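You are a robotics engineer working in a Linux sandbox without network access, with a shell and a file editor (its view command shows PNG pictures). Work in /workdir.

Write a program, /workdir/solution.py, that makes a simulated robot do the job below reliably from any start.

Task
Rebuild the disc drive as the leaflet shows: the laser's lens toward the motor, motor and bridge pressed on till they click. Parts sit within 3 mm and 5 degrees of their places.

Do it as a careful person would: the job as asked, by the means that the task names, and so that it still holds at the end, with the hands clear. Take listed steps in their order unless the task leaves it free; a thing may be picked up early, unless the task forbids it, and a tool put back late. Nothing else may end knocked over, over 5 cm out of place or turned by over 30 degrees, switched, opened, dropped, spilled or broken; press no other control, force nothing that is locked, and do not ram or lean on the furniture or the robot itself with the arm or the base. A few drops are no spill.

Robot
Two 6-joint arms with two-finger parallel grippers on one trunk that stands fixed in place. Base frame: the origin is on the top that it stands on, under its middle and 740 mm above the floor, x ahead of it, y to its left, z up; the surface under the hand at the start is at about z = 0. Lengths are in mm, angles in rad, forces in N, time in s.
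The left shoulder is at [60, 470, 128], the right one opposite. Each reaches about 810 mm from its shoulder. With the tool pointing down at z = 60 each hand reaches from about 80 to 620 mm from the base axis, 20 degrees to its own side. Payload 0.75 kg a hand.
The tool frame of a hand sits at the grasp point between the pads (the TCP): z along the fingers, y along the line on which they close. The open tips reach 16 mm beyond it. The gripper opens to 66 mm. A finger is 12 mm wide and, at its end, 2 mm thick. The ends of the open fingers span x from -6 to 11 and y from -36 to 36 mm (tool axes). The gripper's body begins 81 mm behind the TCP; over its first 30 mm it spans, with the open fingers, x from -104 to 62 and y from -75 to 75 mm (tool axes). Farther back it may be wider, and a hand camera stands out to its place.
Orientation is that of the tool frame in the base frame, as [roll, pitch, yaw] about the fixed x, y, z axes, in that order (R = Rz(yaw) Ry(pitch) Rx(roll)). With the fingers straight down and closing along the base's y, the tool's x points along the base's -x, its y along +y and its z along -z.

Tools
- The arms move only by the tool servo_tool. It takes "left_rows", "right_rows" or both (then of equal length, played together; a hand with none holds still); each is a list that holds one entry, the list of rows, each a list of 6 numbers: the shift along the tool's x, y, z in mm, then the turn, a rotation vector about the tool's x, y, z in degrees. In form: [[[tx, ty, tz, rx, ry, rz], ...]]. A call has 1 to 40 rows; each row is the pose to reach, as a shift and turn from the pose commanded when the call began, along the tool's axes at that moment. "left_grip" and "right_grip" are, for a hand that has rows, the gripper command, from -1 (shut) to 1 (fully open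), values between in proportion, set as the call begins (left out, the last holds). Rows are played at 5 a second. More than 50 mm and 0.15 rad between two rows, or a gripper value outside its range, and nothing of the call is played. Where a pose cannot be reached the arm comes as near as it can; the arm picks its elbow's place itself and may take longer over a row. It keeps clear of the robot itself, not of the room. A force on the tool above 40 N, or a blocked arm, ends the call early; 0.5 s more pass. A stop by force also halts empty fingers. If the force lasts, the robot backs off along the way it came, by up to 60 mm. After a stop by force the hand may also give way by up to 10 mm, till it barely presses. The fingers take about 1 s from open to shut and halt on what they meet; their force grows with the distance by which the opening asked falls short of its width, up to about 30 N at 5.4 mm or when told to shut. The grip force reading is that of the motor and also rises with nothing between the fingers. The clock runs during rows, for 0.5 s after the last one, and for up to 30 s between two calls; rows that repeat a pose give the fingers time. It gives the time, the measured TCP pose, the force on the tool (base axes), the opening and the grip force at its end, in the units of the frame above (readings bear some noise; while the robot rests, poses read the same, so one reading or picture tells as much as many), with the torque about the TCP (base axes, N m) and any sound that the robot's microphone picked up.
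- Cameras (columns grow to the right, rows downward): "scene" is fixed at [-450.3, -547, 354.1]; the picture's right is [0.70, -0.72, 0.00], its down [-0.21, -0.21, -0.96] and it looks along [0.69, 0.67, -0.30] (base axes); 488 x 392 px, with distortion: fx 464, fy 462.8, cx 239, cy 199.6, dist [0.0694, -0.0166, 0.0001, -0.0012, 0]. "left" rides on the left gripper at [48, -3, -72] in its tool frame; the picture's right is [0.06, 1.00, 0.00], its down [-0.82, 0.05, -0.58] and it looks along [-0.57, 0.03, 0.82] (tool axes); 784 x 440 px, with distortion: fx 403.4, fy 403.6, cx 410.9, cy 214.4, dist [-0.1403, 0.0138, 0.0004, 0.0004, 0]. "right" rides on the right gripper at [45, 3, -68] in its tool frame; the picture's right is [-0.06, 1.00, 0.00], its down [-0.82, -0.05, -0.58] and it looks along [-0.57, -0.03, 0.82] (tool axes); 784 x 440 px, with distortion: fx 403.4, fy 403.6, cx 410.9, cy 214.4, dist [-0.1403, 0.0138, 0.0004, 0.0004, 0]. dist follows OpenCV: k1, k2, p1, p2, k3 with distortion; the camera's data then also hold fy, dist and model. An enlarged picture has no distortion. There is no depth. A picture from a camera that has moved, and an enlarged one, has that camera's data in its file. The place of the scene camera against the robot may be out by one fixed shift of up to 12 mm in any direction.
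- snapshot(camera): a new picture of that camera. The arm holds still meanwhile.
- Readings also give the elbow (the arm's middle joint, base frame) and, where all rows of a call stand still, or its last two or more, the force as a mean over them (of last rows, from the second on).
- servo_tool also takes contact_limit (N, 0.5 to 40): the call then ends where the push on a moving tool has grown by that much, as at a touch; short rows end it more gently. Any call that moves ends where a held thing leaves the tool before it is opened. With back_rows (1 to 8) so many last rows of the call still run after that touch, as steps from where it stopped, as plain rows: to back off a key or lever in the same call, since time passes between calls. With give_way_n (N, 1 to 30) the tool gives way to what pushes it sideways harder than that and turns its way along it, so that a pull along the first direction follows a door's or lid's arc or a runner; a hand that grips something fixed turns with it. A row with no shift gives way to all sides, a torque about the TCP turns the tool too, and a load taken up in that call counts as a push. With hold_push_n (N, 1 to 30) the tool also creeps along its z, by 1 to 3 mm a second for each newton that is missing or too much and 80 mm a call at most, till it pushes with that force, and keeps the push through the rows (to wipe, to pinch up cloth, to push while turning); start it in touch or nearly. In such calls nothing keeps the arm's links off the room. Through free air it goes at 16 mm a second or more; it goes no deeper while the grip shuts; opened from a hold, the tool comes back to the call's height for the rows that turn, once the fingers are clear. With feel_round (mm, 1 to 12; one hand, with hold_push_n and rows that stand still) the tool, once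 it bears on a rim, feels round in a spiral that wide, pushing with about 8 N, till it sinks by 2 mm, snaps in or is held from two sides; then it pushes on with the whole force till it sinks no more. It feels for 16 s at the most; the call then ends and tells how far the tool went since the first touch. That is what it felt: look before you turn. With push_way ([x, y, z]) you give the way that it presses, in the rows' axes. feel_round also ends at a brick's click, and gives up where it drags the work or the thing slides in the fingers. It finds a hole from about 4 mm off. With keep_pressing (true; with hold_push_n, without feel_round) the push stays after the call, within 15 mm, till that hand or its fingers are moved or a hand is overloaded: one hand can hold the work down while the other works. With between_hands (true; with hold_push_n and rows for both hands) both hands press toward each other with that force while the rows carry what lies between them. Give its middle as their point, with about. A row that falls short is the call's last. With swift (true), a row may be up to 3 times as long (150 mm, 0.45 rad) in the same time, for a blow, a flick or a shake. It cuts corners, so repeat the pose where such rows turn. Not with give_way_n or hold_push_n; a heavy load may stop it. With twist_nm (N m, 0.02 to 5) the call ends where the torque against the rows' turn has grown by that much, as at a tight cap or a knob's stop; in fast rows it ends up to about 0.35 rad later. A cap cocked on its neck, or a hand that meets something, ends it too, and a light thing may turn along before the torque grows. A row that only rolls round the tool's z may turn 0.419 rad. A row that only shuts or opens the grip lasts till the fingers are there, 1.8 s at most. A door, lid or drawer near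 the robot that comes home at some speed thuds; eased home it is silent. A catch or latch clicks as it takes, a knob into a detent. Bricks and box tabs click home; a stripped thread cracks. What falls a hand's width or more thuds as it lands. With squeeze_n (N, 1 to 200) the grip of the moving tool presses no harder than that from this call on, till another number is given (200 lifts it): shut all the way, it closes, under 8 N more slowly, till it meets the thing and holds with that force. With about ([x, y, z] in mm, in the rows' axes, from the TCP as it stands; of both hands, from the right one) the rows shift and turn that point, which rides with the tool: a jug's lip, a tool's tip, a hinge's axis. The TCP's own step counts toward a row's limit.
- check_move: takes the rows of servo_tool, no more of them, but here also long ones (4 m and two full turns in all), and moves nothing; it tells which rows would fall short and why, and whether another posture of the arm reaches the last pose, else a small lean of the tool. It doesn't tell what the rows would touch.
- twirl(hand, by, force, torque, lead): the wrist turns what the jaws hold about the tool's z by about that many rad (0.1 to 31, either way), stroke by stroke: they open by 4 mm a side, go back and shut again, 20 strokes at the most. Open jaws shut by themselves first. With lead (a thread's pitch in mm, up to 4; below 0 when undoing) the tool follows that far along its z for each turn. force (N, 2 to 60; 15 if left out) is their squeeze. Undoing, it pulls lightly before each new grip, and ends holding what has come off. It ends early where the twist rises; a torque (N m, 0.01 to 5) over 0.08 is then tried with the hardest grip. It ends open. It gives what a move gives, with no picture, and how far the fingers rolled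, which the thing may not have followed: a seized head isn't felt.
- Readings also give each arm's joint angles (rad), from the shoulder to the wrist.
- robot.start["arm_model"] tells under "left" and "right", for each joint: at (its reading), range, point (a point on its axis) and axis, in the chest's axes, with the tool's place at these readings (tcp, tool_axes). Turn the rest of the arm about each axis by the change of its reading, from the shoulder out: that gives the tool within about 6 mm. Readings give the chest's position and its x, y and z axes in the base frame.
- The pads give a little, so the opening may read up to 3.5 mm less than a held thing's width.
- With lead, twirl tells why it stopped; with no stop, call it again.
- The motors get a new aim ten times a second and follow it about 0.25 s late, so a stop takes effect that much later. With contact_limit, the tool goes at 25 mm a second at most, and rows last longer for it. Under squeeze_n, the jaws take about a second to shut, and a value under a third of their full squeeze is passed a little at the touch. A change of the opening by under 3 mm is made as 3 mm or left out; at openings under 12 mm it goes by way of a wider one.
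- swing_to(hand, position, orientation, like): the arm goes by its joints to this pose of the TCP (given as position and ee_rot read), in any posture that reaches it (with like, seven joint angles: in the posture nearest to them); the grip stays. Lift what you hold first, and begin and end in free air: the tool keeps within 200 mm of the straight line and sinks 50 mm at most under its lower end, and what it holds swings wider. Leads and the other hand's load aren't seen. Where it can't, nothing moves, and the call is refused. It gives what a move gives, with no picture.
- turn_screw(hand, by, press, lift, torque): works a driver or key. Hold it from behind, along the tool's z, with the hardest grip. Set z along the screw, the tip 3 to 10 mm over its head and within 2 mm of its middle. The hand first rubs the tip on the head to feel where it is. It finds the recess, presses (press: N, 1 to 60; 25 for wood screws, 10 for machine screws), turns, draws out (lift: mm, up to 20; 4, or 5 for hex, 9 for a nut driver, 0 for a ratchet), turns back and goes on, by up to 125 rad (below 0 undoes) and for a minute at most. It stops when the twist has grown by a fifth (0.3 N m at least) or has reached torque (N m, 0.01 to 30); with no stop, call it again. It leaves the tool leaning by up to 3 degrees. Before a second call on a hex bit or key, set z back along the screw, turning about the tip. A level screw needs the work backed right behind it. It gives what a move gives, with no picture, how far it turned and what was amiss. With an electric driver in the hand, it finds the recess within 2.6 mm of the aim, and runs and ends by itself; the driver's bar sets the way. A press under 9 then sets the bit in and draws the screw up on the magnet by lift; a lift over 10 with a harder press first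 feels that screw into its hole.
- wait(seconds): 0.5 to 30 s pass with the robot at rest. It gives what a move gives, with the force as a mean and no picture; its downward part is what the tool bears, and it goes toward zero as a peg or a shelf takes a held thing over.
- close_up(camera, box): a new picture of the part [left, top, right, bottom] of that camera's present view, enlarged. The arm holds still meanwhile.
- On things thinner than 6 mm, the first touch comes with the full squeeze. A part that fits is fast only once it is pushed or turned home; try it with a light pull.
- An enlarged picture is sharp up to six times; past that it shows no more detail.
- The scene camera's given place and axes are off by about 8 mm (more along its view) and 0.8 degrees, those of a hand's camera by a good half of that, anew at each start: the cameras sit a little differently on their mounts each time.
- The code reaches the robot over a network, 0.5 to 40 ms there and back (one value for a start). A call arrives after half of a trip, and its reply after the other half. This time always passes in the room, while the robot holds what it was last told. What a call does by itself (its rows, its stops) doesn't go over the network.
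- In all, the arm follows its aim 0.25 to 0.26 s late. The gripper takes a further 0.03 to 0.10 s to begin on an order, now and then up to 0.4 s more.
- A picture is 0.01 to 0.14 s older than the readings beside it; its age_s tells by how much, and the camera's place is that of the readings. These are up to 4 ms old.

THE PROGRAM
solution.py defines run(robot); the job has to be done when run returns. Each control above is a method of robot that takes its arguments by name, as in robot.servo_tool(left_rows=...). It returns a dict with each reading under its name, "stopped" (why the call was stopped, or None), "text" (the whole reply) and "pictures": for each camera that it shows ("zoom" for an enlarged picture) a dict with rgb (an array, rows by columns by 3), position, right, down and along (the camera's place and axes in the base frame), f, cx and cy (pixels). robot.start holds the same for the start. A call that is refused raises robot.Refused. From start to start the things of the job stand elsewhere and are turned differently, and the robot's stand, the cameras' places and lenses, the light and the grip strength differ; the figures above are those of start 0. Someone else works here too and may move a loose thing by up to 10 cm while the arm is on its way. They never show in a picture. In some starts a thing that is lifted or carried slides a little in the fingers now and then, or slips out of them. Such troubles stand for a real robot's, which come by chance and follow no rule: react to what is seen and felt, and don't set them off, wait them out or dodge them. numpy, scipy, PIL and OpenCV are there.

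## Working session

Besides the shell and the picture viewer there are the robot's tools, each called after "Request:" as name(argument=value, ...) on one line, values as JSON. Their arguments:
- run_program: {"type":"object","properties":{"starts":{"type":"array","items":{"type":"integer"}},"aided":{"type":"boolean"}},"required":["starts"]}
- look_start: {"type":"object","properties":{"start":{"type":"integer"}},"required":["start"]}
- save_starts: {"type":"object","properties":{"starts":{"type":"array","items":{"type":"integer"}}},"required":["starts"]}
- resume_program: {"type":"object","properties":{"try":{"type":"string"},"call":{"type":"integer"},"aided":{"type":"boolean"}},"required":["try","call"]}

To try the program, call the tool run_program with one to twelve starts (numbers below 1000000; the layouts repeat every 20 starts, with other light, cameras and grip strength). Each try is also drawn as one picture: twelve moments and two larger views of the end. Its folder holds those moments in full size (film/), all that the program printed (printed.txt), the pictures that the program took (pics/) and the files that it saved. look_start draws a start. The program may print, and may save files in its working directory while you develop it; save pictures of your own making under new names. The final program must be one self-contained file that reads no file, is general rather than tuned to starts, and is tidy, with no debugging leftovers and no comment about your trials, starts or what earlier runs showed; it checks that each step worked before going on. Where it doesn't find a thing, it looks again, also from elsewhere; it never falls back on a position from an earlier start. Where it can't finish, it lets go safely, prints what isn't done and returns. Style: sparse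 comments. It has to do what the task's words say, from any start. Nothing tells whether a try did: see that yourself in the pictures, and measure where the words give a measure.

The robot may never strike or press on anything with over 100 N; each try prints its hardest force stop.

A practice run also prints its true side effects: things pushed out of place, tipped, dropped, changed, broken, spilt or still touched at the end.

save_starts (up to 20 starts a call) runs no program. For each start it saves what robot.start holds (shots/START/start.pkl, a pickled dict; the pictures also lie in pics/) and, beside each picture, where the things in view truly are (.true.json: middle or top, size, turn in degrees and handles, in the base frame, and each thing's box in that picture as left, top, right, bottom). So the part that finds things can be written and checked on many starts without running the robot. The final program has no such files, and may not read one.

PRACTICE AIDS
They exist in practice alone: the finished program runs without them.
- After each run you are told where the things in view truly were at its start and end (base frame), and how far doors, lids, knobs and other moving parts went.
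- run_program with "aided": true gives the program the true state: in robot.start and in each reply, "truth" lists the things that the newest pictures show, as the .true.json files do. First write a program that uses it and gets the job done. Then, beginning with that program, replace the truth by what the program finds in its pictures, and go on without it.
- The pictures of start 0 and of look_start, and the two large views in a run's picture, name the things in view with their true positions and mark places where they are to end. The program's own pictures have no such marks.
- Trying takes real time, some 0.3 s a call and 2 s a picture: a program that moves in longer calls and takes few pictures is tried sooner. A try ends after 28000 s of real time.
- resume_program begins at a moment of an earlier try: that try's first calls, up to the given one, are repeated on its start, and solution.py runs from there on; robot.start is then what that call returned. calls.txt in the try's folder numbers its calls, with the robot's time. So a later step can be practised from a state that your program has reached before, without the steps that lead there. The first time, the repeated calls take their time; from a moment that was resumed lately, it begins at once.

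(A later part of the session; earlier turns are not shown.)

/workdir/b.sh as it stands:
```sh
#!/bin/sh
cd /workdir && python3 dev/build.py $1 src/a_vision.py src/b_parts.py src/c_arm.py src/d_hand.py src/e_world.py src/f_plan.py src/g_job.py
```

```bash
cd /workdir && cat src/g_job.py
```

```text
from f_plan import *

# ---------------------------------------------------------------- the job

NUDGES = [(0, 0), (0, 0), (0, 0), (-1.3, 0), (0, -1.3), (1.3, 0), (0, 1.3)]
HARDEST_PRESS = 35.0


class Load:
    """A part in the fingers, at G in the tool frame."""

    def __init__(self, thing, G, width):
        self.thing, self.kind, self.G, self.width = thing, thing.kind, G, width
        self.origin, self.score, self.attitude = thing.T, 0.65, G[:3, :3]


def misplacement(kind, T, goal):
    """How far a part is from its goal: sideways, upward (mm), and its turn (degrees)."""
    x = gap(T, goal)
    return np.hypot(*x[:2]), x[2], tilt(T) if kind.round else np.degrees(np.linalg.norm(x[3:]))


class Job:
    def __init__(self, robot):
        self.hands = [Hand(robot, side) for side in ("left", "right")]
        self.world = World()
        self.seats = leaflet_steps()
        self.hand, self.load = None, None
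        self.survey = Survey(self.world, np.array([-40.0, -90.0]), 300)

    # ---- moving and looking

    def park(self, hand):
        x, y, z = PARKS[hand.side]
        T = pose(downward(np.degrees(np.arctan2(y - hand.shoulder[1], x - hand.shoulder[0]))), (x, y, z))
        if hand.sightings:
            hand.follow(Space(self.world, hand).way(hand.model(hand.joints(T), hand.x) @ inv(hand.mount), hand.opening))
        else:
            hand.glide([T])

    def use(self, hand):
        if self.hand not in (None, hand):
            self.park(self.hand)
        self.hand = hand

    def travel(self, T, opening=None):
        hand, load = self.hand, self.load
        if opening and opening < hand.opening - 3:
            hand.grip(opening, 2)
        space = Space(self.world, hand, load and load.thing)
        path = space.way(T, hand.opening, load and box_planes(load.kind, load.G), 28.0 if load else 38.0)
        if load: inject(self, path)  #dev
        if not hand.follow(path):
            note("stopped", hand.stopped)  #dev
            self.check_load()
            hand.glide([raised(hand.read, 25)])
            raise Trouble("the arm was stopped on its way")
        self.check_load()
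        if opening and opening > hand.opening + 3:
            hand.grip(opening, 2)

    def check_load(self):
        if self.load and self.hand.opening < self.load.width - 6.5:
            raise Dropped("the %s left the fingers" % self.load.kind.name)

    def look(self):
        load = self.load
        return self.hand.look(self.world.others(load and load.thing), load and (load.kind, load.G))

    def scan(self, T, inside=False):
        self.travel(T, 66)
        view = self.look()
        self.world.review(view)
        self.world.notice(view, inside)
        self.survey.saw(view)

    def calibrate(self, hand):
        """Finds the chassis, then views it from other sides to learn how this arm's readings are off."""
        self.use(hand)
        inward = -60.0 if hand.side == "left" else 60.0
        for shift in ((0, 0), (60, 0), (-60, 0), (0, 60), (0, -60)):
            hand.glide([hand.reading(hand.viewpoint(np.array([*shift, 10.0]), downward(inward, 8), 330, 18))])
            view = self.look()
            if view.anchored:
                break
        else:
            raise Trouble("the chassis was not found")
        self.world.trim_leaflet(view)
        for turn, lean, distance in ((-55, 5, 260), (70, 8, 230)):
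            target = np.array([0, -inward, 10])
            views = [hand.viewpoint(target, downward(inward + np.sign(inward) * k * turn, lean), distance) for k in (1, 0.6, 0.3)]
            space = Space(self.world, hand)
            for T in views:
                if np.isfinite(space.strain(T)) and space.clearance(T, 66) > 30:
                    self.scan(T)
                    break

    def search(self, wanted, views, inside=False, hands=None):
        """Looks at what has not been seen yet until wanted() holds."""
        for _ in range(views):
            if wanted():
                break
            gain, hand, T = self.survey.next_view(hands or self.hands, self.hand)
            note("search", round(gain, 1), hand and hand.side, hand and T[:3, 3].round(), [k.name for k in self.world.missing()])  #dev
            if hand is None:
                break
            self.use(hand)
            try:
                self.scan(T, inside)
            except Trouble:
                hand.bar(T)

    def loose(self, kind):
        return [t for t in self.world.things if t.kind is kind and not t.seat]

    def lose(self, thing, spread):
        """The thing is somewhere round where it was."""
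        if thing in self.world.things:
            self.world.things.remove(thing)
        self.survey = Survey(self.world, thing.middle(), spread)

    def find(self, kind):
        self.search(lambda: any(t.quality > 0.45 for t in self.loose(kind)), 12, inside=True)
        if not self.loose(kind):
            self.survey, self.world.duds = Survey(self.world, np.zeros(3), 250), []
            raise Gone("no %s was found" % kind.name)
        return min(self.loose(kind), key=lambda t: (t.quality < 0.5, t.failures, tilt(t.T) > 15, np.linalg.norm(t.middle())))

    # ---- taking

    def plan(self, thing, seat, keep=None):
        """A plan to the seat if there is a fair one, else to a free place on the board."""
        plan = plan_carry(self.world, self.hands, thing, seat_goals(seat), self.hand, keep=keep) if tilt(thing.T) < 55 else None
        if plan is None or plan.cost > 14:
            leans = (0, 20, -20, 35, -35, 50, -50, 58, -58) + ((80, -80, 110, -110, 145, -145, 180) if tilt(thing.T) > 60 else ())
            other = plan_carry(self.world, self.hands, thing, resting_goals(self.world, thing), self.hand, leans, keep)
            if plan is None or other.cost + 8 < plan.cost:
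                plan, seat = other, None
        if plan.hand is None:
            raise Trouble("the %s can't be reached" % thing.kind.name)
        plan.seat = seat
        note("plan", plan.hand.side, "cost %.1f" % plan.cost, "seat" if seat else "rest", "tool", plan.pick[:3, 3].round(), plan.pick[:3, 2].round(2), plan.pick[:3, 0].round(2))  #dev
        return plan

    def inspect(self, thing, reach):
        """A close look at a loose thing; False if it is not there."""
        view, world = self.look(), self.world
        seen = world.recognise(view, thing.kind, thing.middle(), reach, thing)
        if seen.quality < 0.6:
            seen = better(seen, world.judge(view, thing.kind, thing.T, belief(4, 5), world.hiders(view, thing), thorough=True))
        seen = world.settled(view, seen, thing)
        note("inspect", thing.kind.name, describe(seen), "moved", (seen.middle() - thing.middle()).round(1))  #dev
        if seen.quality > 0.36 or (seen.edges > 0.66 and seen.colours > 0.08):
            thing.T, thing.quality = seen.T, max(seen.quality, 0.51)
            world.review(view, thing)
            return True
        world.duds.append((thing.kind, thing.middle()))
        self.lose(thing, 110)
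        world.notice(view)
        self.survey.saw(view)
        return False

    def approach(self, thing, seat):
        """Brings a hand over the thing, with a plan that rests on a close look."""
        plan = self.plan(thing, seat)
        for _ in range(8):
            self.use(plan.hand)
            over = backed(plan.pick, 45)
            try:
                self.travel(over, open_for(plan.width))
            except NoWay:
                plan = self.plan(thing, seat)
                continue
            if not self.inspect(thing, 35 if thing.kind.large else 20):
                raise Gone("the %s is not where it was seen" % thing.kind.name)
            width, plan = plan.width, self.plan(thing, seat, plan.pick)
            x = gap(backed(plan.pick, 45), over)
            if plan.hand is self.hand and plan.width == width and np.linalg.norm(x[:3]) < 14 and np.linalg.norm(x[3:]) < 0.15:
                if self.hand.allows([self.hand.posture(plan.pick)]):
                    return plan
                self.hand.bar(plan.pick)
                plan = self.plan(thing, seat)
        raise Trouble("the %s could not be approached" % thing.kind.name)

    def take(self, thing, plan):
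        hand, kind = self.hand, thing.kind
        hand.glide([hand.reading(backed(plan.pick, d)) for d in (28, 16)], 10.0)
        hand.glide([hand.reading(plan.pick)], 4.0, learn=False, contact_limit=14)
        for corrections in range(3):
            miss = gap(hand.tool(), plan.pick)[:3]
            note("take miss", miss.round(1), hand.stopped, hand.force)  #dev
            if corrections == 2 or hand.stopped or (miss[2] < 1.5 and np.hypot(*miss[:2]) < 1.5):
                break
            hand.carry_on(np.r_[-miss, 0, 0, 0], 4.0)
        if miss[2] < 4:
            G = inv(hand.tool()) @ thing.T
            hand.grip(0, 8, squeeze_n=kind.squeeze)
            note("gripped", hand.opening, hand.grip_force)  #dev
            if plan.width - 6 < hand.opening < plan.width + 3:
                G[1, 3] -= apply(G, kind.shape.centre)[1]
                self.load = Load(thing, G, plan.width)
                hand.glide([hand.reading(raised(hand.tool(), 14))], 6.0)
                return self.check_load()
            hand.grip(open_for(plan.width), squeeze_n=200)
        hand.glide([backed(hand.read, 30)], 10.0)
        raise Trouble("the fingers missed the %s" % kind.name)

    # ---- putting

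    def sight_load(self, view):
        """Finds the part in the fingers, where it may have slid or swung, and gives its pose on the bench."""
        hand, load, kind = self.hand, self.load, self.load.kind
        shape, to_camera = kind.shape, inv(hand.mount)
        prior = turned(belief([2.5, 0.7, 2.5], [1.5, 4, 6 if kind.round else 1.5]), to_camera)
        depths = (0,) if kind.round else kind.depths
        fit = fittest(locate(view.picture, shape, G, prior, 16, (), 2, depths) for G in kind.phases(to_camera @ load.G))
        if fit.score < load.score - 0.1:
            swings = [pose(about_y(np.radians(a)), TIP + [0, 0, sunk]) @ pose(p=-TIP) for sunk in (0, 5) for a in (
                range(-24, 25, 6) if kind.large else range(-96, 97, 12))]
            other = fittest(locate(view.picture, shape, to_camera @ swing @ load.G, prior / 2, 30, (), 1) for swing in swings)
            other = fittest(locate(view.picture, shape, G, prior, 6, (), 1, depths) for G in kind.phases(other.T))
            fit = other if other.merit > fit.merit + 0.05 else fit
        if fit.score > 0.35:
            # A slight tilt is hard to see, so the part is taken to have kept its attitude if that fits about as well.
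            kept = pose(to_camera[:3, :3] @ load.attitude, fit.T[:3, 3])
            kept = refine(view.picture, shape, fit.T, kept, turned(belief(5, [0.8, 0.8, 99 if kind.round else 0.8]), kept), (), (3, 1.8))
            if kept.score > fit.score - 0.03:
                fit = kept
            else:
                load.attitude = (hand.mount @ fit.T)[:3, :3]
        note("in hand", load.kind.name, "score %.2f m %.2f n %d" % (fit.score, fit.merit, fit.count), "change", (gap(hand.mount @ fit.T, load.G) * [1, 1, 1, 57, 57, 57]).round(1), "open", hand.opening, view.anchored)  #dev
        NOTES.append(("hand", len(LOG) - 1, load.kind.name, fit.T, view.camera, fit.score, hand.mount, hand.opening))  #dev
        if fit.score > 0.35:
            load.G = hand.mount @ fit.T
        load.score = max(fit.score, 0.5)
        return hand.tool() @ load.G

    def sight_seat(self, view, seat):
        """Where the seat is in this view: the part that carries it has some play."""
        if seat.base:
            base, guess = seat.base, view.back @ seat.base.T
            hiders = self.world.hiders(view, base.part) + [(self.load.kind.shape, inv(self.hand.mount) @ self.load.G, 1.0)]
            fit = refine(view.picture, base.kind.shape, guess, guess, turned(belief([0.8, 0.8, 0.4], 0.4), view.back), hiders, (7, 4, 2.5, 1.8))
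            note("base", round(fit.score, 2), fit.count, (gap(view.camera @ fit.T, base.T) * [1, 1, 1, 57, 57, 57]).round(1))  #dev
            if fit.score > 0.5 and fit.count > 50:
                return view.camera @ fit.T @ inv(base.T) @ seat.T
        return seat.T

    def aim(self, goal, height):
        """The tool pose that holds the load so high over the goal; a round part keeps its turn and a slight tilt."""
        load = self.load
        if load.kind.round:
            M = self.hand.tool() @ load.G
            righting = unit(np.cross(M[:3, 2], UP)) * np.radians(max(tilt(M) - 1.5, 0))
            goal = pose(rot(righting) @ M[:3, :3], goal[:3, 3])
        return raised(goal, height) @ inv(load.G)

    def line_up(self, seat, height, nudge, tightness):
        """Brings the load straight over its seat; tightness is what the plan took the pose at the seat to cost."""
        hand, kind = self.hand, seat.kind
        space, blind, bumps = Space(self.world, hand, self.load.thing), 0, 0
        for k in range(6):
            view = self.look()
            blind = 0 if view.anchored else blind + 1
            if blind == 3 or bumps == 2:
                raise Trouble("the %s could not be lined up" % kind.name)
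            M = self.sight_load(view)
            goal = pose(p=(*nudge, 0)) @ self.sight_seat(view, seat)
            aside, up, turn = misplacement(kind, M, goal)
            note("line up", (M[:3, 3] - goal[:3, 3]).round(1), "turn %.1f" % turn)  #dev
            if tilt(M) > 30 or space.cost(self.aim(goal, 0), loosened(self.load.width), 4, 45) > tightness + 15:
                raise Trouble("the %s has shifted in the fingers" % kind.name)
            slack = 1 + 0.2 * k
            if aside < 0.7 * slack and abs(up - height) < 3 and turn < (0.6 if kind.large else 3.0) * slack and k and not blind:
                break
            if not hand.land(hand.reading(self.aim(goal, height))):
                note("bump", hand.stopped, hand.force)  #dev
                bumps += 1
                hand.glide([raised(hand.read, 8)], 5.0)
            self.check_load()

    def lower(self, seat, height):
        """Goes straight down with the load; True if it has then sunk into its seat about so far."""
        hand = self.hand
        drop = (hand.tool() @ self.load.G)[2, 3] - seat.T[2, 3] - height
        if drop > 0:
            hand.carry_on(gap(hand.reading(raised(hand.tool(), -drop)), hand.read), 2.5, contact_limit=18)
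        elif height > 0:
            return True
        self.check_load()
        M = self.sight_load(self.look())
        aside, up, turn = misplacement(seat.kind, M, seat.T)
        note("lowered to", height, (M[:3, 3] - seat.T[:3, 3]).round(1), "turn %.1f" % turn, "force", hand.force, hand.stopped and hand.stopped[:20])  #dev
        return aside < 2.8 and up < max(height + 4, 3.5 if seat.clicks else 0)

    def clicked(self):
        return bool(self.hand.sounds) and self.hand.sounds[-1] != "pop"

    def press(self):
        """Presses down harder and harder until it clicks."""
        hand = self.hand
        middle, top, force = self.load.G[:3, 3], hand.tool()[2, 3], 3.0
        while not self.clicked() and hand.force[2] < HARDEST_PRESS and force < 60 and hand.tool()[2, 3] > top - 7 and not hand.stopped:
            force += np.clip((HARDEST_PRESS - hand.force[2]) / 3, 2, 4)
            hand.bear(force, middle)
            note("press", round(force), round(hand.tool()[2, 3] - top, 1), hand.force, hand.stopped)  #dev
        return self.clicked()

    def insert(self, seat, tightness):
        hand, unclicked = self.hand, 0
        hand.sounds = []
        for k, nudge in enumerate(NUDGES):
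            self.line_up(seat, seat.depth + 3.5, nudge, tightness)
            if k:
                hand.feel(min(seat.kind.squeeze, 7), 2.5)
                self.check_load()
            if (seat.depth < 10 or self.lower(seat, seat.depth - 8)) and self.lower(seat, -1.5):
                hand.stopped = None
                if not seat.clicks or self.press():
                    return
                unclicked += 1
            hand.glide([hand.reading(raised(hand.tool(), seat.T[2, 3] + seat.depth + 8 - (hand.tool() @ self.load.G)[2, 3]))], 5.0)
            self.check_load()
            if unclicked == 2:
                raise Trouble("the %s would not click" % seat.kind.name)
        raise Trouble("the %s would not go in" % seat.kind.name)

    def release(self):
        hand, load = self.hand, self.load
        hand.bear(0.0, TIP)
        load.thing.T, space = hand.tool() @ load.G, Space(self.world, hand, load.thing)
        hand.grip(max(open_for(load.width), loosened(load.width), key=lambda w: min(space.clearance(hand.tool(), w), 3)), 4, squeeze_n=200)
        self.load = None
        clear = raised(hand.tool(), 24)
        hand.glide([hand.reading(clear), hand.reading(backed(clear, 20))], np.array([8.0, 14.0]))

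    def put_down(self, goal):
        """Sets the load down on a free place."""
        hand, load = self.hand, self.load
        cloud = load.kind.shape.cloud
        floor = apply(goal, cloud)[:, 2].min()
        self.travel(raised(goal, 16) @ inv(load.G))
        lowest = apply(self.sight_load(self.look()), cloud)[:, 2].min()
        hand.glide([hand.reading(raised(hand.tool(), floor + 0.5 - lowest))], 4.0, learn=False, contact_limit=14)
        self.release()
        self.inspect(load.thing, 25)

    def sits(self, view, seat, thing):
        seen = self.world.judge(view, seat.kind, seat.T, belief([2, 2, 1.5], [1.5, 1.5, 4]), self.world.hiders(view, thing), thorough=True)
        aside, up, turn = misplacement(seat.kind, seen.T, seat.T)
        note("verify", seat.kind.name, describe(seen), "off", (seen.T[:3, 3] - seat.T[:3, 3]).round(1))  #dev
        NOTES.append(("seat", len(LOG) - 1, seat.kind.name, view.back @ seen.T, view.camera, seen.quality, self.hand.mount, self.hand.opening))  #dev
        return seen.edges > 0.5 and seen.colours > 0.05 and aside < 2.5 and up < 2.5 and turn < 5

    def fit(self, seat):
        thing = self.find(seat.kind)
        thing.failures += 1
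        plan = self.approach(thing, seat)
        self.take(thing, plan)
        if not plan.seat:
            thing.failures -= 1
            return self.put_down(plan.goal)
        place = plan.goal @ inv(self.load.G)
        self.travel(raised(place, seat.depth + 12))
        self.insert(seat, min(Space(self.world, self.hand, thing).cost(place, loosened(plan.width), 4, 45), 30))
        self.release()
        if not self.sits(self.look(), seat, thing) or (seat.clicks and not self.clicked()):
            self.inspect(thing, 20)
            raise Trouble("the %s does not sit right" % seat.kind.name)
        thing.T, thing.seat, seat.part = seat.T, seat, thing

    def rid(self):
        """Sets the load down where it came from or on another free place."""
        hand, load = self.hand, self.load
        space, grip = Space(self.world, hand, load.thing), inv(load.G)
        goals = resting_goals(self.world, load.thing)(grip)
        if (np.abs(load.origin[:2, 3]) > [90, 100]).any() and tilt(hand.tool() @ load.G) < 30 and tilt(load.origin) < 3:
            goals.append((-2.0, load.origin))
        costs = np.array([extra + space.cost(goal @ grip, loosened(load.width), 4, 45) for extra, goal in goals])
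        for k in np.argsort(costs)[:4]:
            try:
                if self.load and np.isfinite(costs[k]):
                    self.put_down(goals[k][1])
            except Dropped:
                return
            except Trouble as trouble:
                print("trouble:", trouble)

    def recover(self, trouble):
        """Leaves the hand empty and in free air."""
        print("trouble:", trouble)
        hand, load = self.hand, self.load
        if not isinstance(trouble, Gone):
            hand.faults += 1
        if load and not isinstance(trouble, Dropped):
            self.rid()
        if self.load:
            load.thing.T = hand.tool() @ load.G
            self.load = None
            self.lose(load.thing, 130)
            hand.grip(loosened(load.width), 3, squeeze_n=200)
            hand.glide([raised(hand.read, 30)], 10.0)

    def prepare(self):
        left, right = self.hands
        self.park(right)
        self.calibrate(left)
        self.search(lambda: not {DECK, BRIDGE, CLAMP} & set(self.world.missing(0.42)), 2, hands=[left])
        self.calibrate(right)
        self.search(lambda: not self.world.missing(0.42), 7)
        for t in self.world.things: note("known", t.kind.name, describe(t))  #dev

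    def notice_pops(self):
        """A pop tells that the part last pressed on has come off again."""
        pressed = [seat for seat in self.seats if seat.clicks and seat.part]
        for hand in self.hands:
            if pressed and hand.sounds[-1:] == ["pop"]:
                pressed[-1].part.seat, pressed[-1].part = None, None
            hand.sounds = []

    def assemble(self):
        tries = {seat: 0 for seat in self.seats}
        while True:
            seat = next((seat for seat in self.seats if not seat.part), None)
            if seat is None or tries[seat] == 10:
                return
            if not tries[seat]: checkpoint(self, seat)  #dev
            if sum(tries.values()) - sum(t > 0 for t in tries.values()) > 12: return  #dev
            for hand in self.hands:
                hand.faults *= tries[seat] > 0
            tries[seat] += 1
            try:
                self.fit(seat)
            except Trouble as trouble:
                self.recover(trouble)
            self.notice_pops()

    def finish(self):
        """Takes the hand clear and tells what is not done."""
        try:
            self.use(None)
        except Trouble:
            self.hand.glide([raised(self.hand.read, 40)])
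        undone = [seat.kind.name for seat in self.seats if not seat.part]
        print("not fitted: " + ", ".join(undone) if undone else "the drive is rebuilt")


def run(robot):
    job = Job(robot)
    if RESUME: job = restored(robot)  #dev
    try:
        if RESUME: job.prepare = lambda: None  #dev
        job.prepare()
        job.assemble()
    except Trouble as trouble:
        print("trouble:", trouble)
    job.finish()
```

```bash
cd /workdir && cat dev/logged.py dev/build.py dev/t_v.py dev/rp.py dev/p.sh dev/ed.py dev/cm.py
```

```text
import pickle as _pickle, time as _time, traceback as _tb
class _Logged:
    def __init__(s,robot):
        s._r=robot; s.start=robot.start; s.Refused=robot.Refused; s._log=[('start',{},s._slim(robot.start))]; s._n=0
    def _slim(s,r):
        d={k:v for k,v in r.items() if k!='pictures'}
        d['pictures']={c:{k:v for k,v in p.items() if k!='rgb'} for c,p in r.get('pictures',{}).items()}
        return d
    def __getattr__(s,name):
        def f(**kw):
            r=getattr(s._r,name)(**kw); s._log.append((name,kw,s._slim(r))); return r
        return f
NOTES=[]
RESUME=None
import io as _io, zlib as _zlib, base64 as _b64
def _t():
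    return [r['time_s'] for _,_,r in LOG if 'time_s' in r][-1]
def checkpoint(job,seat):
    jot(len(LOG)-1,'=====',seat.kind.name,'t',_t())
    class P(_pickle.Pickler):
        def persistent_id(s,o):
            if isinstance(o,_Logged): return 'robot'
            if isinstance(o,Kind): return 'kind:'+o.name
            if isinstance(o,Picture): return 'picture:'+[h.side for h in job.hands if h.open_picture is o][0]
            if isinstance(o,type) and globals().get(o.__name__) is o: return 'class:'+o.__name__
    pics={h.side:{k:v for k,v in vars(h.open_picture).items() if k not in('rgb','tone','_slopes')} for h in job.hands}
    f=_io.BytesIO(); _pickle.dump((len(LOG)-1,pics),f); P(f,2).dump(job)
    open('state_%d.bin'%(len(LOG)-1),'wb').write(_zlib.compress(f.getvalue()))
def restored(robot):
    f=_io.BytesIO(_zlib.decompress(_b64.b85decode(RESUME))); n,pics=_pickle.load(f)
    class U(_pickle.Unpickler):
        def persistent_load(s,i):
            if i=='robot': return robot
            a,b=i.split(':')
            if a=='kind': return [k for k in KINDS if k.name==b][0]
            if a=='class': return globals()[b]
            p=Picture.__new__(Picture); vars(p).update(pics[b]); return p
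    job=U(f).load(); LOG[:0]=[('pad',{},{'time_s':0,'pictures':{}})]*n
    for old,new in zip(job.seats,leaflet_steps()):
        for k,v in vars(new).items():
            if k!='part': setattr(old,k,v)
    return job
_print=print
def jot(*w):
    with open('notes.txt','a') as f: _print(*w,file=f)
def print(*w):
    jot(*w); _print(len(LOG)-1,*w)
DROPS=0
_rng=None
def inject(job,path):
    global _rng,DROPS
    if _rng is None: _rng=np.random.default_rng(int(abs(sum(LOG[-1][2].get('right_position',[1]))+sum(job.hand.x)*1000)*1000))
    if DROPS and len(path)>10 and _rng.random()<DROP_P.get(job.load.kind.name,0.3):
        hand=job.hand; DROPS-=1
        xy=np.array([hand.model(q,hand.x)@inv(hand.mount) for q in path])[:,:2,3]
        w=np.where((np.abs(xy)<[95,105]).all(1),1.0,0.25); w[-3:]=0; w[:2]=0
        k=_rng.choice(len(path),p=w/w.sum())
        hand.follow(path[:k-1]); hand.follow(path[k-1:k+2],learn=False,**{hand.side+'_grip':min(1.0,(job.load.width+6)/33-1)}); hand.grip(0,5)
        print('INJECTED drop of',job.load.kind.name,hand.tool()[:3,3].round())
        job.check_load()
DROP_P={'damper':0.12,'deck':0.5,'bridge':0.5}
_run=run
def run(robot):
    robot=_Logged(robot); t0=_time.time(); c0=_time.process_time()
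    global LOG; LOG=robot._log
    try: _run(robot)
    except Exception: print(_tb.format_exc()[-1500:])
    finally:
        _pickle.dump(robot._log,open('log.pkl','wb')); _pickle.dump(NOTES,open('notes.pkl','wb'))
        print('calls',len(robot._log),'pics',sum(n in('snapshot','close_up') for n,_,_ in robot._log),'real',round(_time.time()-t0),'cpu',round(_time.process_time()-c0),'began',round(t0)%100000)
"""build.py [final] files... : joins the modules into solution.py"""
import sys,re
args=sys.argv[1:]; final=args[0]=='final'; args=args[final:]
state=args.pop(0) if args[0].endswith('.bin') else None
out=[]
for f in args:
    s=open(f).read()
    s=re.sub(r'^from [a-z]_\w+ import \*\n+','',s,flags=re.M)
    if final: s=re.sub(r'^.*#dev$\n','',s,flags=re.M)
    out.append(s.strip('\n'))
s='\n\n\n'.join(out)+'\n'
if not final: s+=open('/workdir/dev/logged.py').read()
if state:
    import base64; s=s.replace('RESUME=None','RESUME=%r'%base64.b85encode(open(state,'rb').read()))
open('/workdir/solution.py','w').write(s); compile(s,'solution.py','exec'); print(len(s.splitlines()),'lines')
from rp import *
D=pickle.load(open('views.pkl','rb'))
def ready(p):
    p.tone=cv2.GaussianBlur(np.sqrt(p.rgb.astype(np.float32)+20)*20,(0,0),0.7); return p
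if __name__=='__main__':
    kind=[k for k in KINDS if k.name.startswith(sys.argv[1])][0]; s=int(sys.argv[2]); out=[]
    for d in D:
        if d['kind']==kind.name and (len(sys.argv)<4 or str(d['call']) in sys.argv[3:]):
            q=ready(d['pic']); T=inv(d['C'])@d['T']; uv=q.project(apply(T,kind.shape.cloud)); a=np.maximum(uv.min(0)-25,0).astype(int); b=(uv.max(0)+25).astype(int)
            im=cv2.resize((255*(q.rgb[a[1]:b[1],a[0]:b[0],::-1]/255.)**0.8).astype(np.uint8),None,fx=s,fy=s,interpolation=cv2.INTER_CUBIC)
            cv2.putText(im,str(d['call']),(5,20),0,0.6,(0,255,255),2); out.append(im)
    mont(out,3,'../view/a.png')
"""replays the Hands of a job run; gives views by call number"""
from bundle import *
import pickle,glob,time
from g_job import *
import d_hand,e_world,os
def quiet():
    d_hand.note=lambda *a:None; e_world.note=d_hand.note
def views(run):
    """views as saved by the run itself"""
    log,P=load(run); d=glob.glob(f'/workdir/runs/{run}*')[0]; N=pickle.load(open(d+'/notes.pkl','rb'))
    return log,{p['call']:p for p in P.values()},N
class Fake:
    def __init__(s,run):
        s.log,s.P,s.N=views(run); s.start=dict(s.log[0][2]); d=glob.glob(f'/workdir/runs/{run}*')[0]
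        s.start['pictures']={c:{**p,'rgb':cv2.imread(f'{d}/pics/000_{c}.png')[:,:,::-1].copy()} for c,p in s.start['pictures'].items()}
    def snapshot(s,camera):
        p=s.P[s.n]; return {'pictures':{camera:{**p,'rgb':cv2.imread(p['file'])[:,:,::-1].copy()}}}
def replay(run,calls,side=None):
    F=Fake(run); H={h:Hand(F,h) for h in('left','right')}; out={}
    for n in sorted(F.P):
        if n>max(calls): break
        h=H[F.P[n]['hand']]
        if side and h.side!=side: continue
        if n in calls or len(h.sightings)<6:
            F.n=n; h.take(F.P[n]['read']); v=h.look(); v.mount=h.mount; v.opening=h.opening
            if n in calls: out[n]=v
    return out,F
#!/bin/sh
# p.sh RUN from to : the notes of a run between two calls
d=$(ls -d /workdir/runs/$1* | head -1); f=$d/notes.txt; [ -f $f ] || f=$d/printed.txt
grep -v " bench \| spot \| fingers " $f | awk -v a=${2:-0} -v b=${3:-9999} '{ if ($1+0>0) n=$1+0; if (n>=a && n<=b) print }' | sed 's/  */ /g; s/\[ /[/g' | cut -c1-${4:-150}
def edit(p,pairs):
    p='/workdir/src/'+p; s=open(p).read()
    for a,b in pairs:
        assert s.count(a)==1,(p,a,s.count(a))
        s=s.replace(a,b)
    open(p,'w').write(s)
def between(p,a,b,new):
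    p='/workdir/src/'+p; s=open(p).read(); assert s.count(a)==1,(a,s.count(a))
    i=s.index(a); j=s.index(b,i+1) if b else len(s)
    open(p,'w').write(s[:i]+new+s[j:])
"""cm.py RUN cols scale [x0,y0,x1,y1] calls... : pictures by call number"""
import sys; sys.path.insert(0,'/workdir/dev')
from data import *
from mont import mont
run,cols,scale=sys.argv[1],int(sys.argv[2]),float(sys.argv[3]); a=sys.argv[4:]
box=list(map(int,a.pop(0).split(','))) if ',' in a[0] else [0,0,784,440]
log,P=load(run); C={p['call']:p for p in P.values()}; ims=[]
for n in a:
    im=cv2.imread(C[int(n)]['file'])[box[1]:box[3],box[0]:box[2]]
    im=cv2.resize((255*(im/255.)**0.8).astype(np.uint8),None,fx=scale,fy=scale,interpolation=cv2.INTER_CUBIC if scale>1 else cv2.INTER_AREA)
    cv2.putText(im,n,(5,20),0,0.6,(0,255,255),2); ims.append(im)
mont(ims,cols,'/workdir/view/a.png')
```

```bash
cd /workdir && grep -n "^DROPS" dev/logged.py && ./b.sh
```

```text
50:DROPS=0
2005 lines
```

Request:
run_program(starts=[101,116,117,118,119,135])

```text
start 101: the program ran to its end; ended at 890 s after 627 calls; force stops 0; side effects: none; picture: runs/017_start101/film.png
truly, at the start (base frame, mm): rubber damper middle [367.0, -207.0, 14.0], turned 81.0 degrees; rubber damper middle [112.0, -148.0, 14.0], turned -77.0 degrees; rubber damper middle [135.0, -212.0, 14.0], turned 90.0 degrees; laser deck middle [175.0, 258.0, 22.0], turned -90.0 degrees; laser block middle [196.0, -259.0, 16.0], turned -40.0 degrees; large gear middle [272.0, -102.0, 17.0], turned -109.0 degrees; small gear middle [334.0, -279.0, 17.0], turned 86.0 degrees; disc clamp middle [217.0, -164.0, 19.0], turned 69.0 degrees; spindle motor middle [320.0, -225.0, 18.0], turned -60.0 degrees; clamp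 bridge middle [310.0, 248.0, 22.0], turned -90.0 degrees; drive leaflet middle [492.0, 28.0, 133.0], turned -90.0 degrees; drive chassis middle [225.0, 28.0, 34.0], turned -90.0 degrees; drive board middle [225.0, 28.0, 8.0], turned -90.0 degrees; yellow cloth middle [299.0, -464.0, 26.0], its own corners [[300.0, -482.0, 1.0], [291.0, -358.0, 1.0], [277.0, -543.0, 15.0], [320.0, -577.0, 1.0]], 20% lying open
truly, at the end (base frame, mm): rubber damper middle [153.0, -122.0, 15.0], turned 180.0 degrees; rubber damper middle [272.0, 30.0, 17.0], turned -111.0 degrees; rubber damper middle [273.0, 70.0, 17.0], turned 98.0 degrees; rubber damper middle [177.0, 70.0, 17.0], turned -142.0 degrees; laser deck middle [175.0, 258.0, 22.0], turned -90.0 degrees; laser block middle [196.0, -259.0, 16.0], turned -40.0 degrees; large gear middle [272.0, -102.0, 17.0], turned -109.0 degrees; small gear middle [334.0, -279.0, 17.0], turned 86.0 degrees; disc clamp middle [217.0, -164.0, 19.0], turned 69.0 degrees; spindle motor middle [320.0, -225.0, 18.0], turned -60.0 degrees; clamp bridge middle [310.0, 248.0, 22.0], turned -90.0 degrees; yellow cloth middle [299.0, -464.0, 26.0], its own corners [[300.0, -482.0, 1.0], [291.0, -358.0, 1.0], [277.0, -543.0, 15.0], [320.0, -577.0, 1.0]], 20% lying open; red power plug middle [240.0, -650.0, 7.0], turned -90.0 degrees; drive leaflet middle [492.0, 28.0, 133.0], turned -90.0 degrees; drive chassis middle [225.0, 28.0, 34.0], turned -90.0 degrees; drive board middle [225.0, 28.0, 8.0], turned -90.0 degrees
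51 trouble: the damper has shifted in the fingers
98 trouble: the damper is not where it was seen
124 trouble: the damper has shifted in the fingers
143 trouble: the fingers missed the damper
163 trouble: the damper has shifted in the fingers
279 trouble: the damper could not be approached
321 trouble: the damper could not be approached
368 trouble: the damper could not be approached
411 trouble: the damper could not be approached
456 trouble: the damper could not be approached
495 trouble: the damper could not be approached
533 trouble: the damper could not be approached
588 trouble: the damper could not be approached
627 not fitted: damper, small gear, large gear, deck, motor, laser block, bridge, disc clamp
627 calls 628 pics 121 real 1878 cpu 250 began 81972

start 116: the program ran to its end; ended at 733 s after 465 calls; force stops 0; side effects: none; picture: runs/017_start116/film.png
truly, at the start (base frame, mm): rubber damper middle [136.0, -193.0, 14.0], turned 32.0 degrees; rubber damper middle [178.0, -157.0, 14.0], turned -168.0 degrees; rubber damper middle [127.0, -267.0, 14.0], turned 118.0 degrees; rubber damper middle [116.0, -347.0, 6.0], turned 110.0 degrees; laser deck middle [225.0, 208.0, 22.0], turned -90.0 degrees; laser block middle [306.0, -312.0, 16.0], turned 95.0 degrees; large gear middle [277.0, -191.0, 17.0], turned 101.0 degrees; small gear middle [251.0, -309.0, 17.0], turned -6.0 degrees; disc clamp middle [152.0, 132.0, 19.0], turned 50.0 degrees; spindle motor middle [364.0, -319.0, 18.0], turned -18.0 degrees; clamp bridge middle [360.0, 198.0, 22.0], turned -90.0 degrees; drive chassis middle [275.0, -22.0, 34.0], turned -90.0 degrees; drive leaflet middle [541.0, 10.0, 133.0], turned -90.0 degrees; drive board middle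 [275.0, -22.0, 8.0], turned -90.0 degrees; yellow cloth middle [349.0, -513.0, 26.0], its own corners [[350.0, -531.0, 1.0], [341.0, -408.0, 1.0], [327.0, -593.0, 15.0], [370.0, -627.0, 1.0]], 20% lying open
truly, at the end (base frame, mm): rubber damper middle [226.0, 19.0, 17.0], turned 133.0 degrees; rubber damper middle [227.0, -21.0, 17.0], turned 97.0 degrees; laser deck middle [275.0, -1.0, 28.0], turned -90.0 degrees; laser block middle [300.0, 0.0, 34.0], turned -90.0 degrees; large gear middle [229.0, -68.0, 20.0], turned 77.0 degrees; disc clamp middle [256.0, -1.0, 59.0], turned 118.0 degrees; clamp bridge middle [255.0, -22.0, 56.0], turned -90.0 degrees; yellow cloth middle [349.0, -513.0, 26.0], its own corners [[350.0, -531.0, 1.0], [341.0, -408.0, 1.0], [327.0, -593.0, 15.0], [370.0, -627.0, 1.0]], 20% lying open; red power plug middle [290.0, -700.0, 7.0], turned -90.0 degrees; drive leaflet middle [541.0, 10.0, 133.0], turned -90.0 degrees; drive board middle [275.0, -22.0, 8.0], turned -90.0 degrees; drive chassis middle [275.0, -22.0, 34.0], turned -90.0 degrees
40 trouble: the damper has shifted in the fingers
119 trouble: the fingers missed the damper
177 trouble: the damper could not be approached
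185 trouble: the damper left the fingers
465 the drive is rebuilt
465 calls 466 pics 107 real 1744 cpu 166 began 81989

start 117: the program ran to its end; ended at 902 s after 561 calls; force stops 0; side effects: none; picture: runs/017_start117/film.png
truly, at the start (base frame, mm): rubber damper middle [221.0, -225.0, 14.0], turned 148.0 degrees; rubber damper middle [400.0, -245.0, 14.0], turned -106.0 degrees; rubber damper middle [61.0, -258.0, 6.0], turned -51.0 degrees; rubber damper middle [101.0, -286.0, 6.0], turned -133.0 degrees; laser deck middle [225.0, 208.0, 22.0], turned -90.0 degrees; laser block middle [254.0, -290.0, 16.0], turned 92.0 degrees; large gear middle [332.0, -214.0, 17.0], turned 4.0 degrees; small gear middle [320.0, -307.0, 17.0], turned -142.0 degrees; disc clamp middle [198.0, 142.0, 19.0], turned 2.0 degrees; spindle motor middle [394.0, -294.0, 18.0], turned -131.0 degrees; clamp bridge middle [360.0, 198.0, 22.0], turned -90.0 degrees; drive chassis middle [275.0, -22.0, 34.0], turned -90.0 degrees; drive board middle [275.0, -22.0, 8.0], turned -90.0 degrees; drive leaflet middle [545.0, -20.0, 133.0], turned -90.0 degrees; yellow cloth middle [349.0, -513.0, 26.0], its own corners [[350.0, -531.0, 1.0], [341.0, -408.0, 1.0], [327.0, -593.0, 15.0], [370.0, -627.0, 1.0]], 20% lying open
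truly, at the end (base frame, mm): rubber damper middle [227.0, -20.0, 17.0], turned 65.0 degrees; laser deck middle [276.0, 0.0, 28.0], turned -90.0 degrees; laser block middle [301.0, 1.0, 34.0], turned -90.0 degrees; large gear middle [230.0, -68.0, 20.0], turned -3.0 degrees; small gear middle [260.0, -68.0, 20.0], turned -54.0 degrees; disc clamp middle [256.0, 0.0, 59.0], turned 62.0 degrees; clamp bridge middle [256.0, -22.0, 56.0], turned -90.0 degrees; yellow cloth middle [349.0, -513.0, 26.0], its own corners [[350.0, -531.0, 1.0], [341.0, -408.0, 1.0], [327.0, -593.0, 15.0], [370.0, -627.0, 1.0]], 20% lying open; red power plug middle [290.0, -700.0, 7.0], turned -90.0 degrees; drive board middle [275.0, -22.0, 8.0], turned -90.0 degrees; drive chassis middle [276.0, -22.0, 34.0], turned -90.0 degrees; drive leaflet middle [545.0, -20.0, 133.0], turned -90.0 degrees
50 trouble: the damper has shifted in the fingers
72 trouble: the damper has shifted in the fingers
155 trouble: the damper has shifted in the fingers
160 trouble: the arm was stopped on its way
185 trouble: the damper has shifted in the fingers
263 trouble: the damper has shifted in the fingers
286 trouble: the damper has shifted in the fingers
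561 the drive is rebuilt
561 calls 562 pics 128 real 2325 cpu 182 began 81972

start 118: the program ran to its end; ended at 1202 s after 548 calls; force stops 0; side effects: none; picture: runs/017_start118/film.png
truly, at the start (base frame, mm): rubber damper middle [364.0, -360.0, 14.0], turned 126.0 degrees; rubber damper middle [226.0, -377.0, 7.0], turned -4.0 degrees; rubber damper middle [192.0, -235.0, 14.0], turned -45.0 degrees; laser deck middle [225.0, 208.0, 22.0], turned -90.0 degrees; laser block middle [306.0, -293.0, 16.0], turned -117.0 degrees; large gear middle [315.0, -228.0, 17.0], turned -137.0 degrees; small gear middle [270.0, -369.0, 13.0], turned -13.0 degrees; disc clamp middle [294.0, 275.0, 19.0], turned 161.0 degrees; spindle motor middle [164.0, -164.0, 18.0], turned 58.0 degrees; clamp bridge middle [360.0, 198.0, 22.0], turned -90.0 degrees; drive chassis middle [275.0, -22.0, 34.0], turned -90.0 degrees; drive board middle [275.0, -22.0, 8.0], turned -90.0 degrees; drive leaflet middle [542.0, -22.0, 133.0], turned -90.0 degrees; yellow cloth middle [349.0, -513.0, 26.0], its own corners [[350.0, -531.0, 1.0], [341.0, -408.0, 1.0], [327.0, -593.0, 15.0], [370.0, -627.0, 1.0]], 20% lying open
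truly, at the end (base frame, mm): rubber damper middle [226.0, 20.0, 17.0], turned 157.0 degrees; rubber damper middle [226.0, -377.0, 7.0], turned -4.0 degrees; rubber damper middle [322.0, 20.0, 17.0], turned -51.0 degrees; rubber damper middle [323.0, -20.0, 17.0], turned -23.0 degrees; laser deck middle [225.0, 208.0, 22.0], turned -90.0 degrees; laser block middle [306.0, -293.0, 16.0], turned -117.0 degrees; large gear middle [315.0, -228.0, 17.0], turned -137.0 degrees; small gear middle [270.0, -369.0, 13.0], turned -13.0 degrees; disc clamp middle [294.0, 275.0, 19.0], turned 161.0 degrees; spindle motor middle [164.0, -164.0, 18.0], turned 58.0 degrees; clamp bridge middle [360.0, 198.0, 22.0], turned -90.0 degrees; yellow cloth middle [349.0, -513.0, 26.0], its own corners [[350.0, -531.0, 1.0], [341.0, -408.0, 1.0], [327.0, -593.0, 15.0], [370.0, -627.0, 1.0]], 20% lying open; red power plug middle [290.0, -700.0, 7.0], turned -90.0 degrees; drive board middle [275.0, -22.0, 8.0], turned -90.0 degrees; drive chassis middle [275.0, -22.0, 34.0], turned -90.0 degrees; drive leaflet middle [542.0, -22.0, 133.0], turned -90.0 degrees
84 trouble: the damper has shifted in the fingers
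106 trouble: the damper has shifted in the fingers
145 trouble: the damper could not be approached
159 trouble: the damper has shifted in the fingers
230 trouble: the damper could not be approached
290 trouble: the damper could not be approached
322 trouble: the damper could not be approached
354 trouble: the damper could not be approached
386 trouble: the damper could not be approached
418 trouble: the damper could not be approached
450 trouble: the damper could not be approached
482 trouble: the damper could not be approached
514 trouble: the damper could not be approached
546 trouble: the damper could not be approached
548 not fitted: damper, small gear, large gear, deck, motor, laser block, bridge, disc clamp
548 calls 549 pics 133 real 2118 cpu 217 began 81969

start 119: the program ran to its end; ended at 1099 s after 668 calls; force stops 0; side effects: none; picture: runs/017_start119/film.png
truly, at the start (base frame, mm): rubber damper middle [256.0, -208.0, 14.0], turned -171.0 degrees; rubber damper middle [299.0, -170.0, 14.0], turned 102.0 degrees; rubber damper middle [147.0, -227.0, 6.0], turned -155.0 degrees; rubber damper middle [196.0, -326.0, 6.0], turned -83.0 degrees; laser deck middle [275.0, 258.0, 22.0], turned -90.0 degrees; laser block middle [457.0, -293.0, 16.0], turned 164.0 degrees; large gear middle [441.0, 37.0, 17.0], turned 68.0 degrees; small gear middle [283.0, -257.0, 17.0], turned -81.0 degrees; disc clamp middle [307.0, 166.0, 19.0], turned -110.0 degrees; spindle motor middle [363.0, -223.0, 18.0], turned -178.0 degrees; clamp bridge middle [410.0, 248.0, 22.0], turned -90.0 degrees; drive chassis middle [325.0, 28.0, 34.0], turned -90.0 degrees; drive board middle [325.0, 28.0, 8.0], turned -90.0 degrees; drive leaflet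 middle [592.0, 28.0, 133.0], turned -90.0 degrees; yellow cloth middle [399.0, -464.0, 26.0], its own corners [[400.0, -482.0, 1.0], [391.0, -358.0, 1.0], [377.0, -543.0, 15.0], [420.0, -577.0, 1.0]], 20% lying open
truly, at the end (base frame, mm): rubber damper middle [277.0, 31.0, 17.0], turned 111.0 degrees; rubber damper middle [278.0, 71.0, 17.0], turned 51.0 degrees; laser deck middle [326.0, 51.0, 28.0], turned -90.0 degrees; laser block middle [351.0, 52.0, 34.0], turned -90.0 degrees; large gear middle [280.0, -17.0, 20.0], turned 52.0 degrees; small gear middle [310.0, -17.0, 20.0], turned -52.0 degrees; disc clamp middle [306.0, 51.0, 59.0], turned -97.0 degrees; spindle motor middle [306.0, 51.0, 37.0], turned -167.0 degrees; clamp bridge middle [306.0, 29.0, 56.0], turned -90.0 degrees; yellow cloth middle [399.0, -464.0, 26.0], its own corners [[400.0, -482.0, 1.0], [391.0, -358.0, 1.0], [377.0, -543.0, 15.0], [420.0, -577.0, 1.0]], 20% lying open; red power plug middle [340.0, -650.0, 7.0], turned -90.0 degrees; drive chassis middle [326.0, 29.0, 34.0], turned -90.0 degrees; drive board middle [325.0, 28.0, 8.0], turned -90.0 degrees; drive leaflet middle [592.0, 28.0, 133.0], turned -90.0 degrees
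45 trouble: the damper is not where it was seen
102 trouble: the damper has shifted in the fingers
127 trouble: the damper has shifted in the fingers
184 trouble: the damper has shifted in the fingers
226 trouble: the damper has shifted in the fingers
287 trouble: the damper has shifted in the fingers
309 trouble: the damper has shifted in the fingers
341 trouble: the damper has shifted in the fingers
363 trouble: the damper has shifted in the fingers
668 the drive is rebuilt
668 calls 669 pics 158 real 3017 cpu 238 began 81989

start 135: the program ran to its end; ended at 425 s after 239 calls; force stops 0; side effects: none; picture: runs/017_start135/film.png
truly, at the start (base frame, mm): rubber damper middle [175.0, -205.0, 14.0], turned 73.0 degrees; rubber damper middle [270.0, -253.0, 14.0], turned 19.0 degrees; rubber damper middle [102.0, -236.0, 6.0], turned -89.0 degrees; rubber damper middle [169.0, -297.0, 14.0], turned -119.0 degrees; laser deck middle [225.0, 208.0, 22.0], turned -90.0 degrees; laser block middle [117.0, -168.0, 13.0], turned 65.0 degrees; large gear middle [389.0, -53.0, 17.0], turned 83.0 degrees; small gear middle [432.0, -319.0, 14.0], turned -99.0 degrees; disc clamp middle [267.0, 98.0, 19.0], turned -108.0 degrees; spindle motor middle [330.0, -339.0, 18.0], turned 11.0 degrees; clamp bridge middle [360.0, 198.0, 22.0], turned -90.0 degrees; drive chassis middle [275.0, -22.0, 34.0], turned -90.0 degrees; drive board middle [275.0, -22.0, 8.0], turned -90.0 degrees; drive leaflet middle [542.0, -22.0, 133.0], turned -90.0 degrees; yellow cloth middle [349.0, -513.0, 26.0], its own corners [[350.0, -531.0, 1.0], [341.0, -408.0, 1.0], [327.0, -593.0, 15.0], [370.0, -627.0, 1.0]], 20% lying open
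truly, at the end (base frame, mm): rubber damper middle [227.0, -21.0, 17.0], turned 83.0 degrees; rubber damper middle [323.0, 21.0, 17.0], turned 41.0 degrees; rubber damper middle [227.0, 20.0, 17.0], turned -67.0 degrees; rubber damper middle [323.0, -20.0, 17.0], turned -118.0 degrees; laser deck middle [225.0, 208.0, 22.0], turned -90.0 degrees; laser block middle [117.0, -168.0, 13.0], turned 66.0 degrees; large gear middle [389.0, -53.0, 17.0], turned 83.0 degrees; small gear middle [432.0, -319.0, 13.0], turned -100.0 degrees; disc clamp middle [267.0, 98.0, 19.0], turned -108.0 degrees; spindle motor middle [330.0, -339.0, 18.0], turned 11.0 degrees; clamp bridge middle [360.0, 198.0, 22.0], turned -90.0 degrees; yellow cloth middle [349.0, -513.0, 26.0], its own corners [[350.0, -531.0, 1.0], [341.0, -408.0, 1.0], [327.0, -593.0, 15.0], [370.0, -627.0, 1.0]], 20% lying open; red power plug middle [290.0, -700.0, 7.0], turned -90.0 degrees; drive board middle [275.0, -22.0, 8.0], turned -90.0 degrees; drive chassis middle [275.0, -22.0, 34.0], turned -90.0 degrees; drive leaflet middle [542.0, -22.0, 133.0], turned -90.0 degrees
47 trouble: the damper has shifted in the fingers
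177 trouble: the damper has shifted in the fingers
198 trouble: the damper has shifted in the fingers
237 trouble: the small gear could not be approached
237 trouble: the small gear could not be approached
237 trouble: the small gear could not be approached
237 trouble: the small gear could not be approached
237 trouble: the small gear could not be approached
237 trouble: the small gear could not be approached
237 trouble: the small gear could not be approached
237 trouble: the small gear could not be approached
237 trouble: the small gear could not be approached
237 trouble: the small gear could not be approached
239 not fitted: small gear, large gear, deck, motor, laser block, bridge, disc clamp
239 calls 240 pics 56 real 1126 cpu 249 began 81972
```

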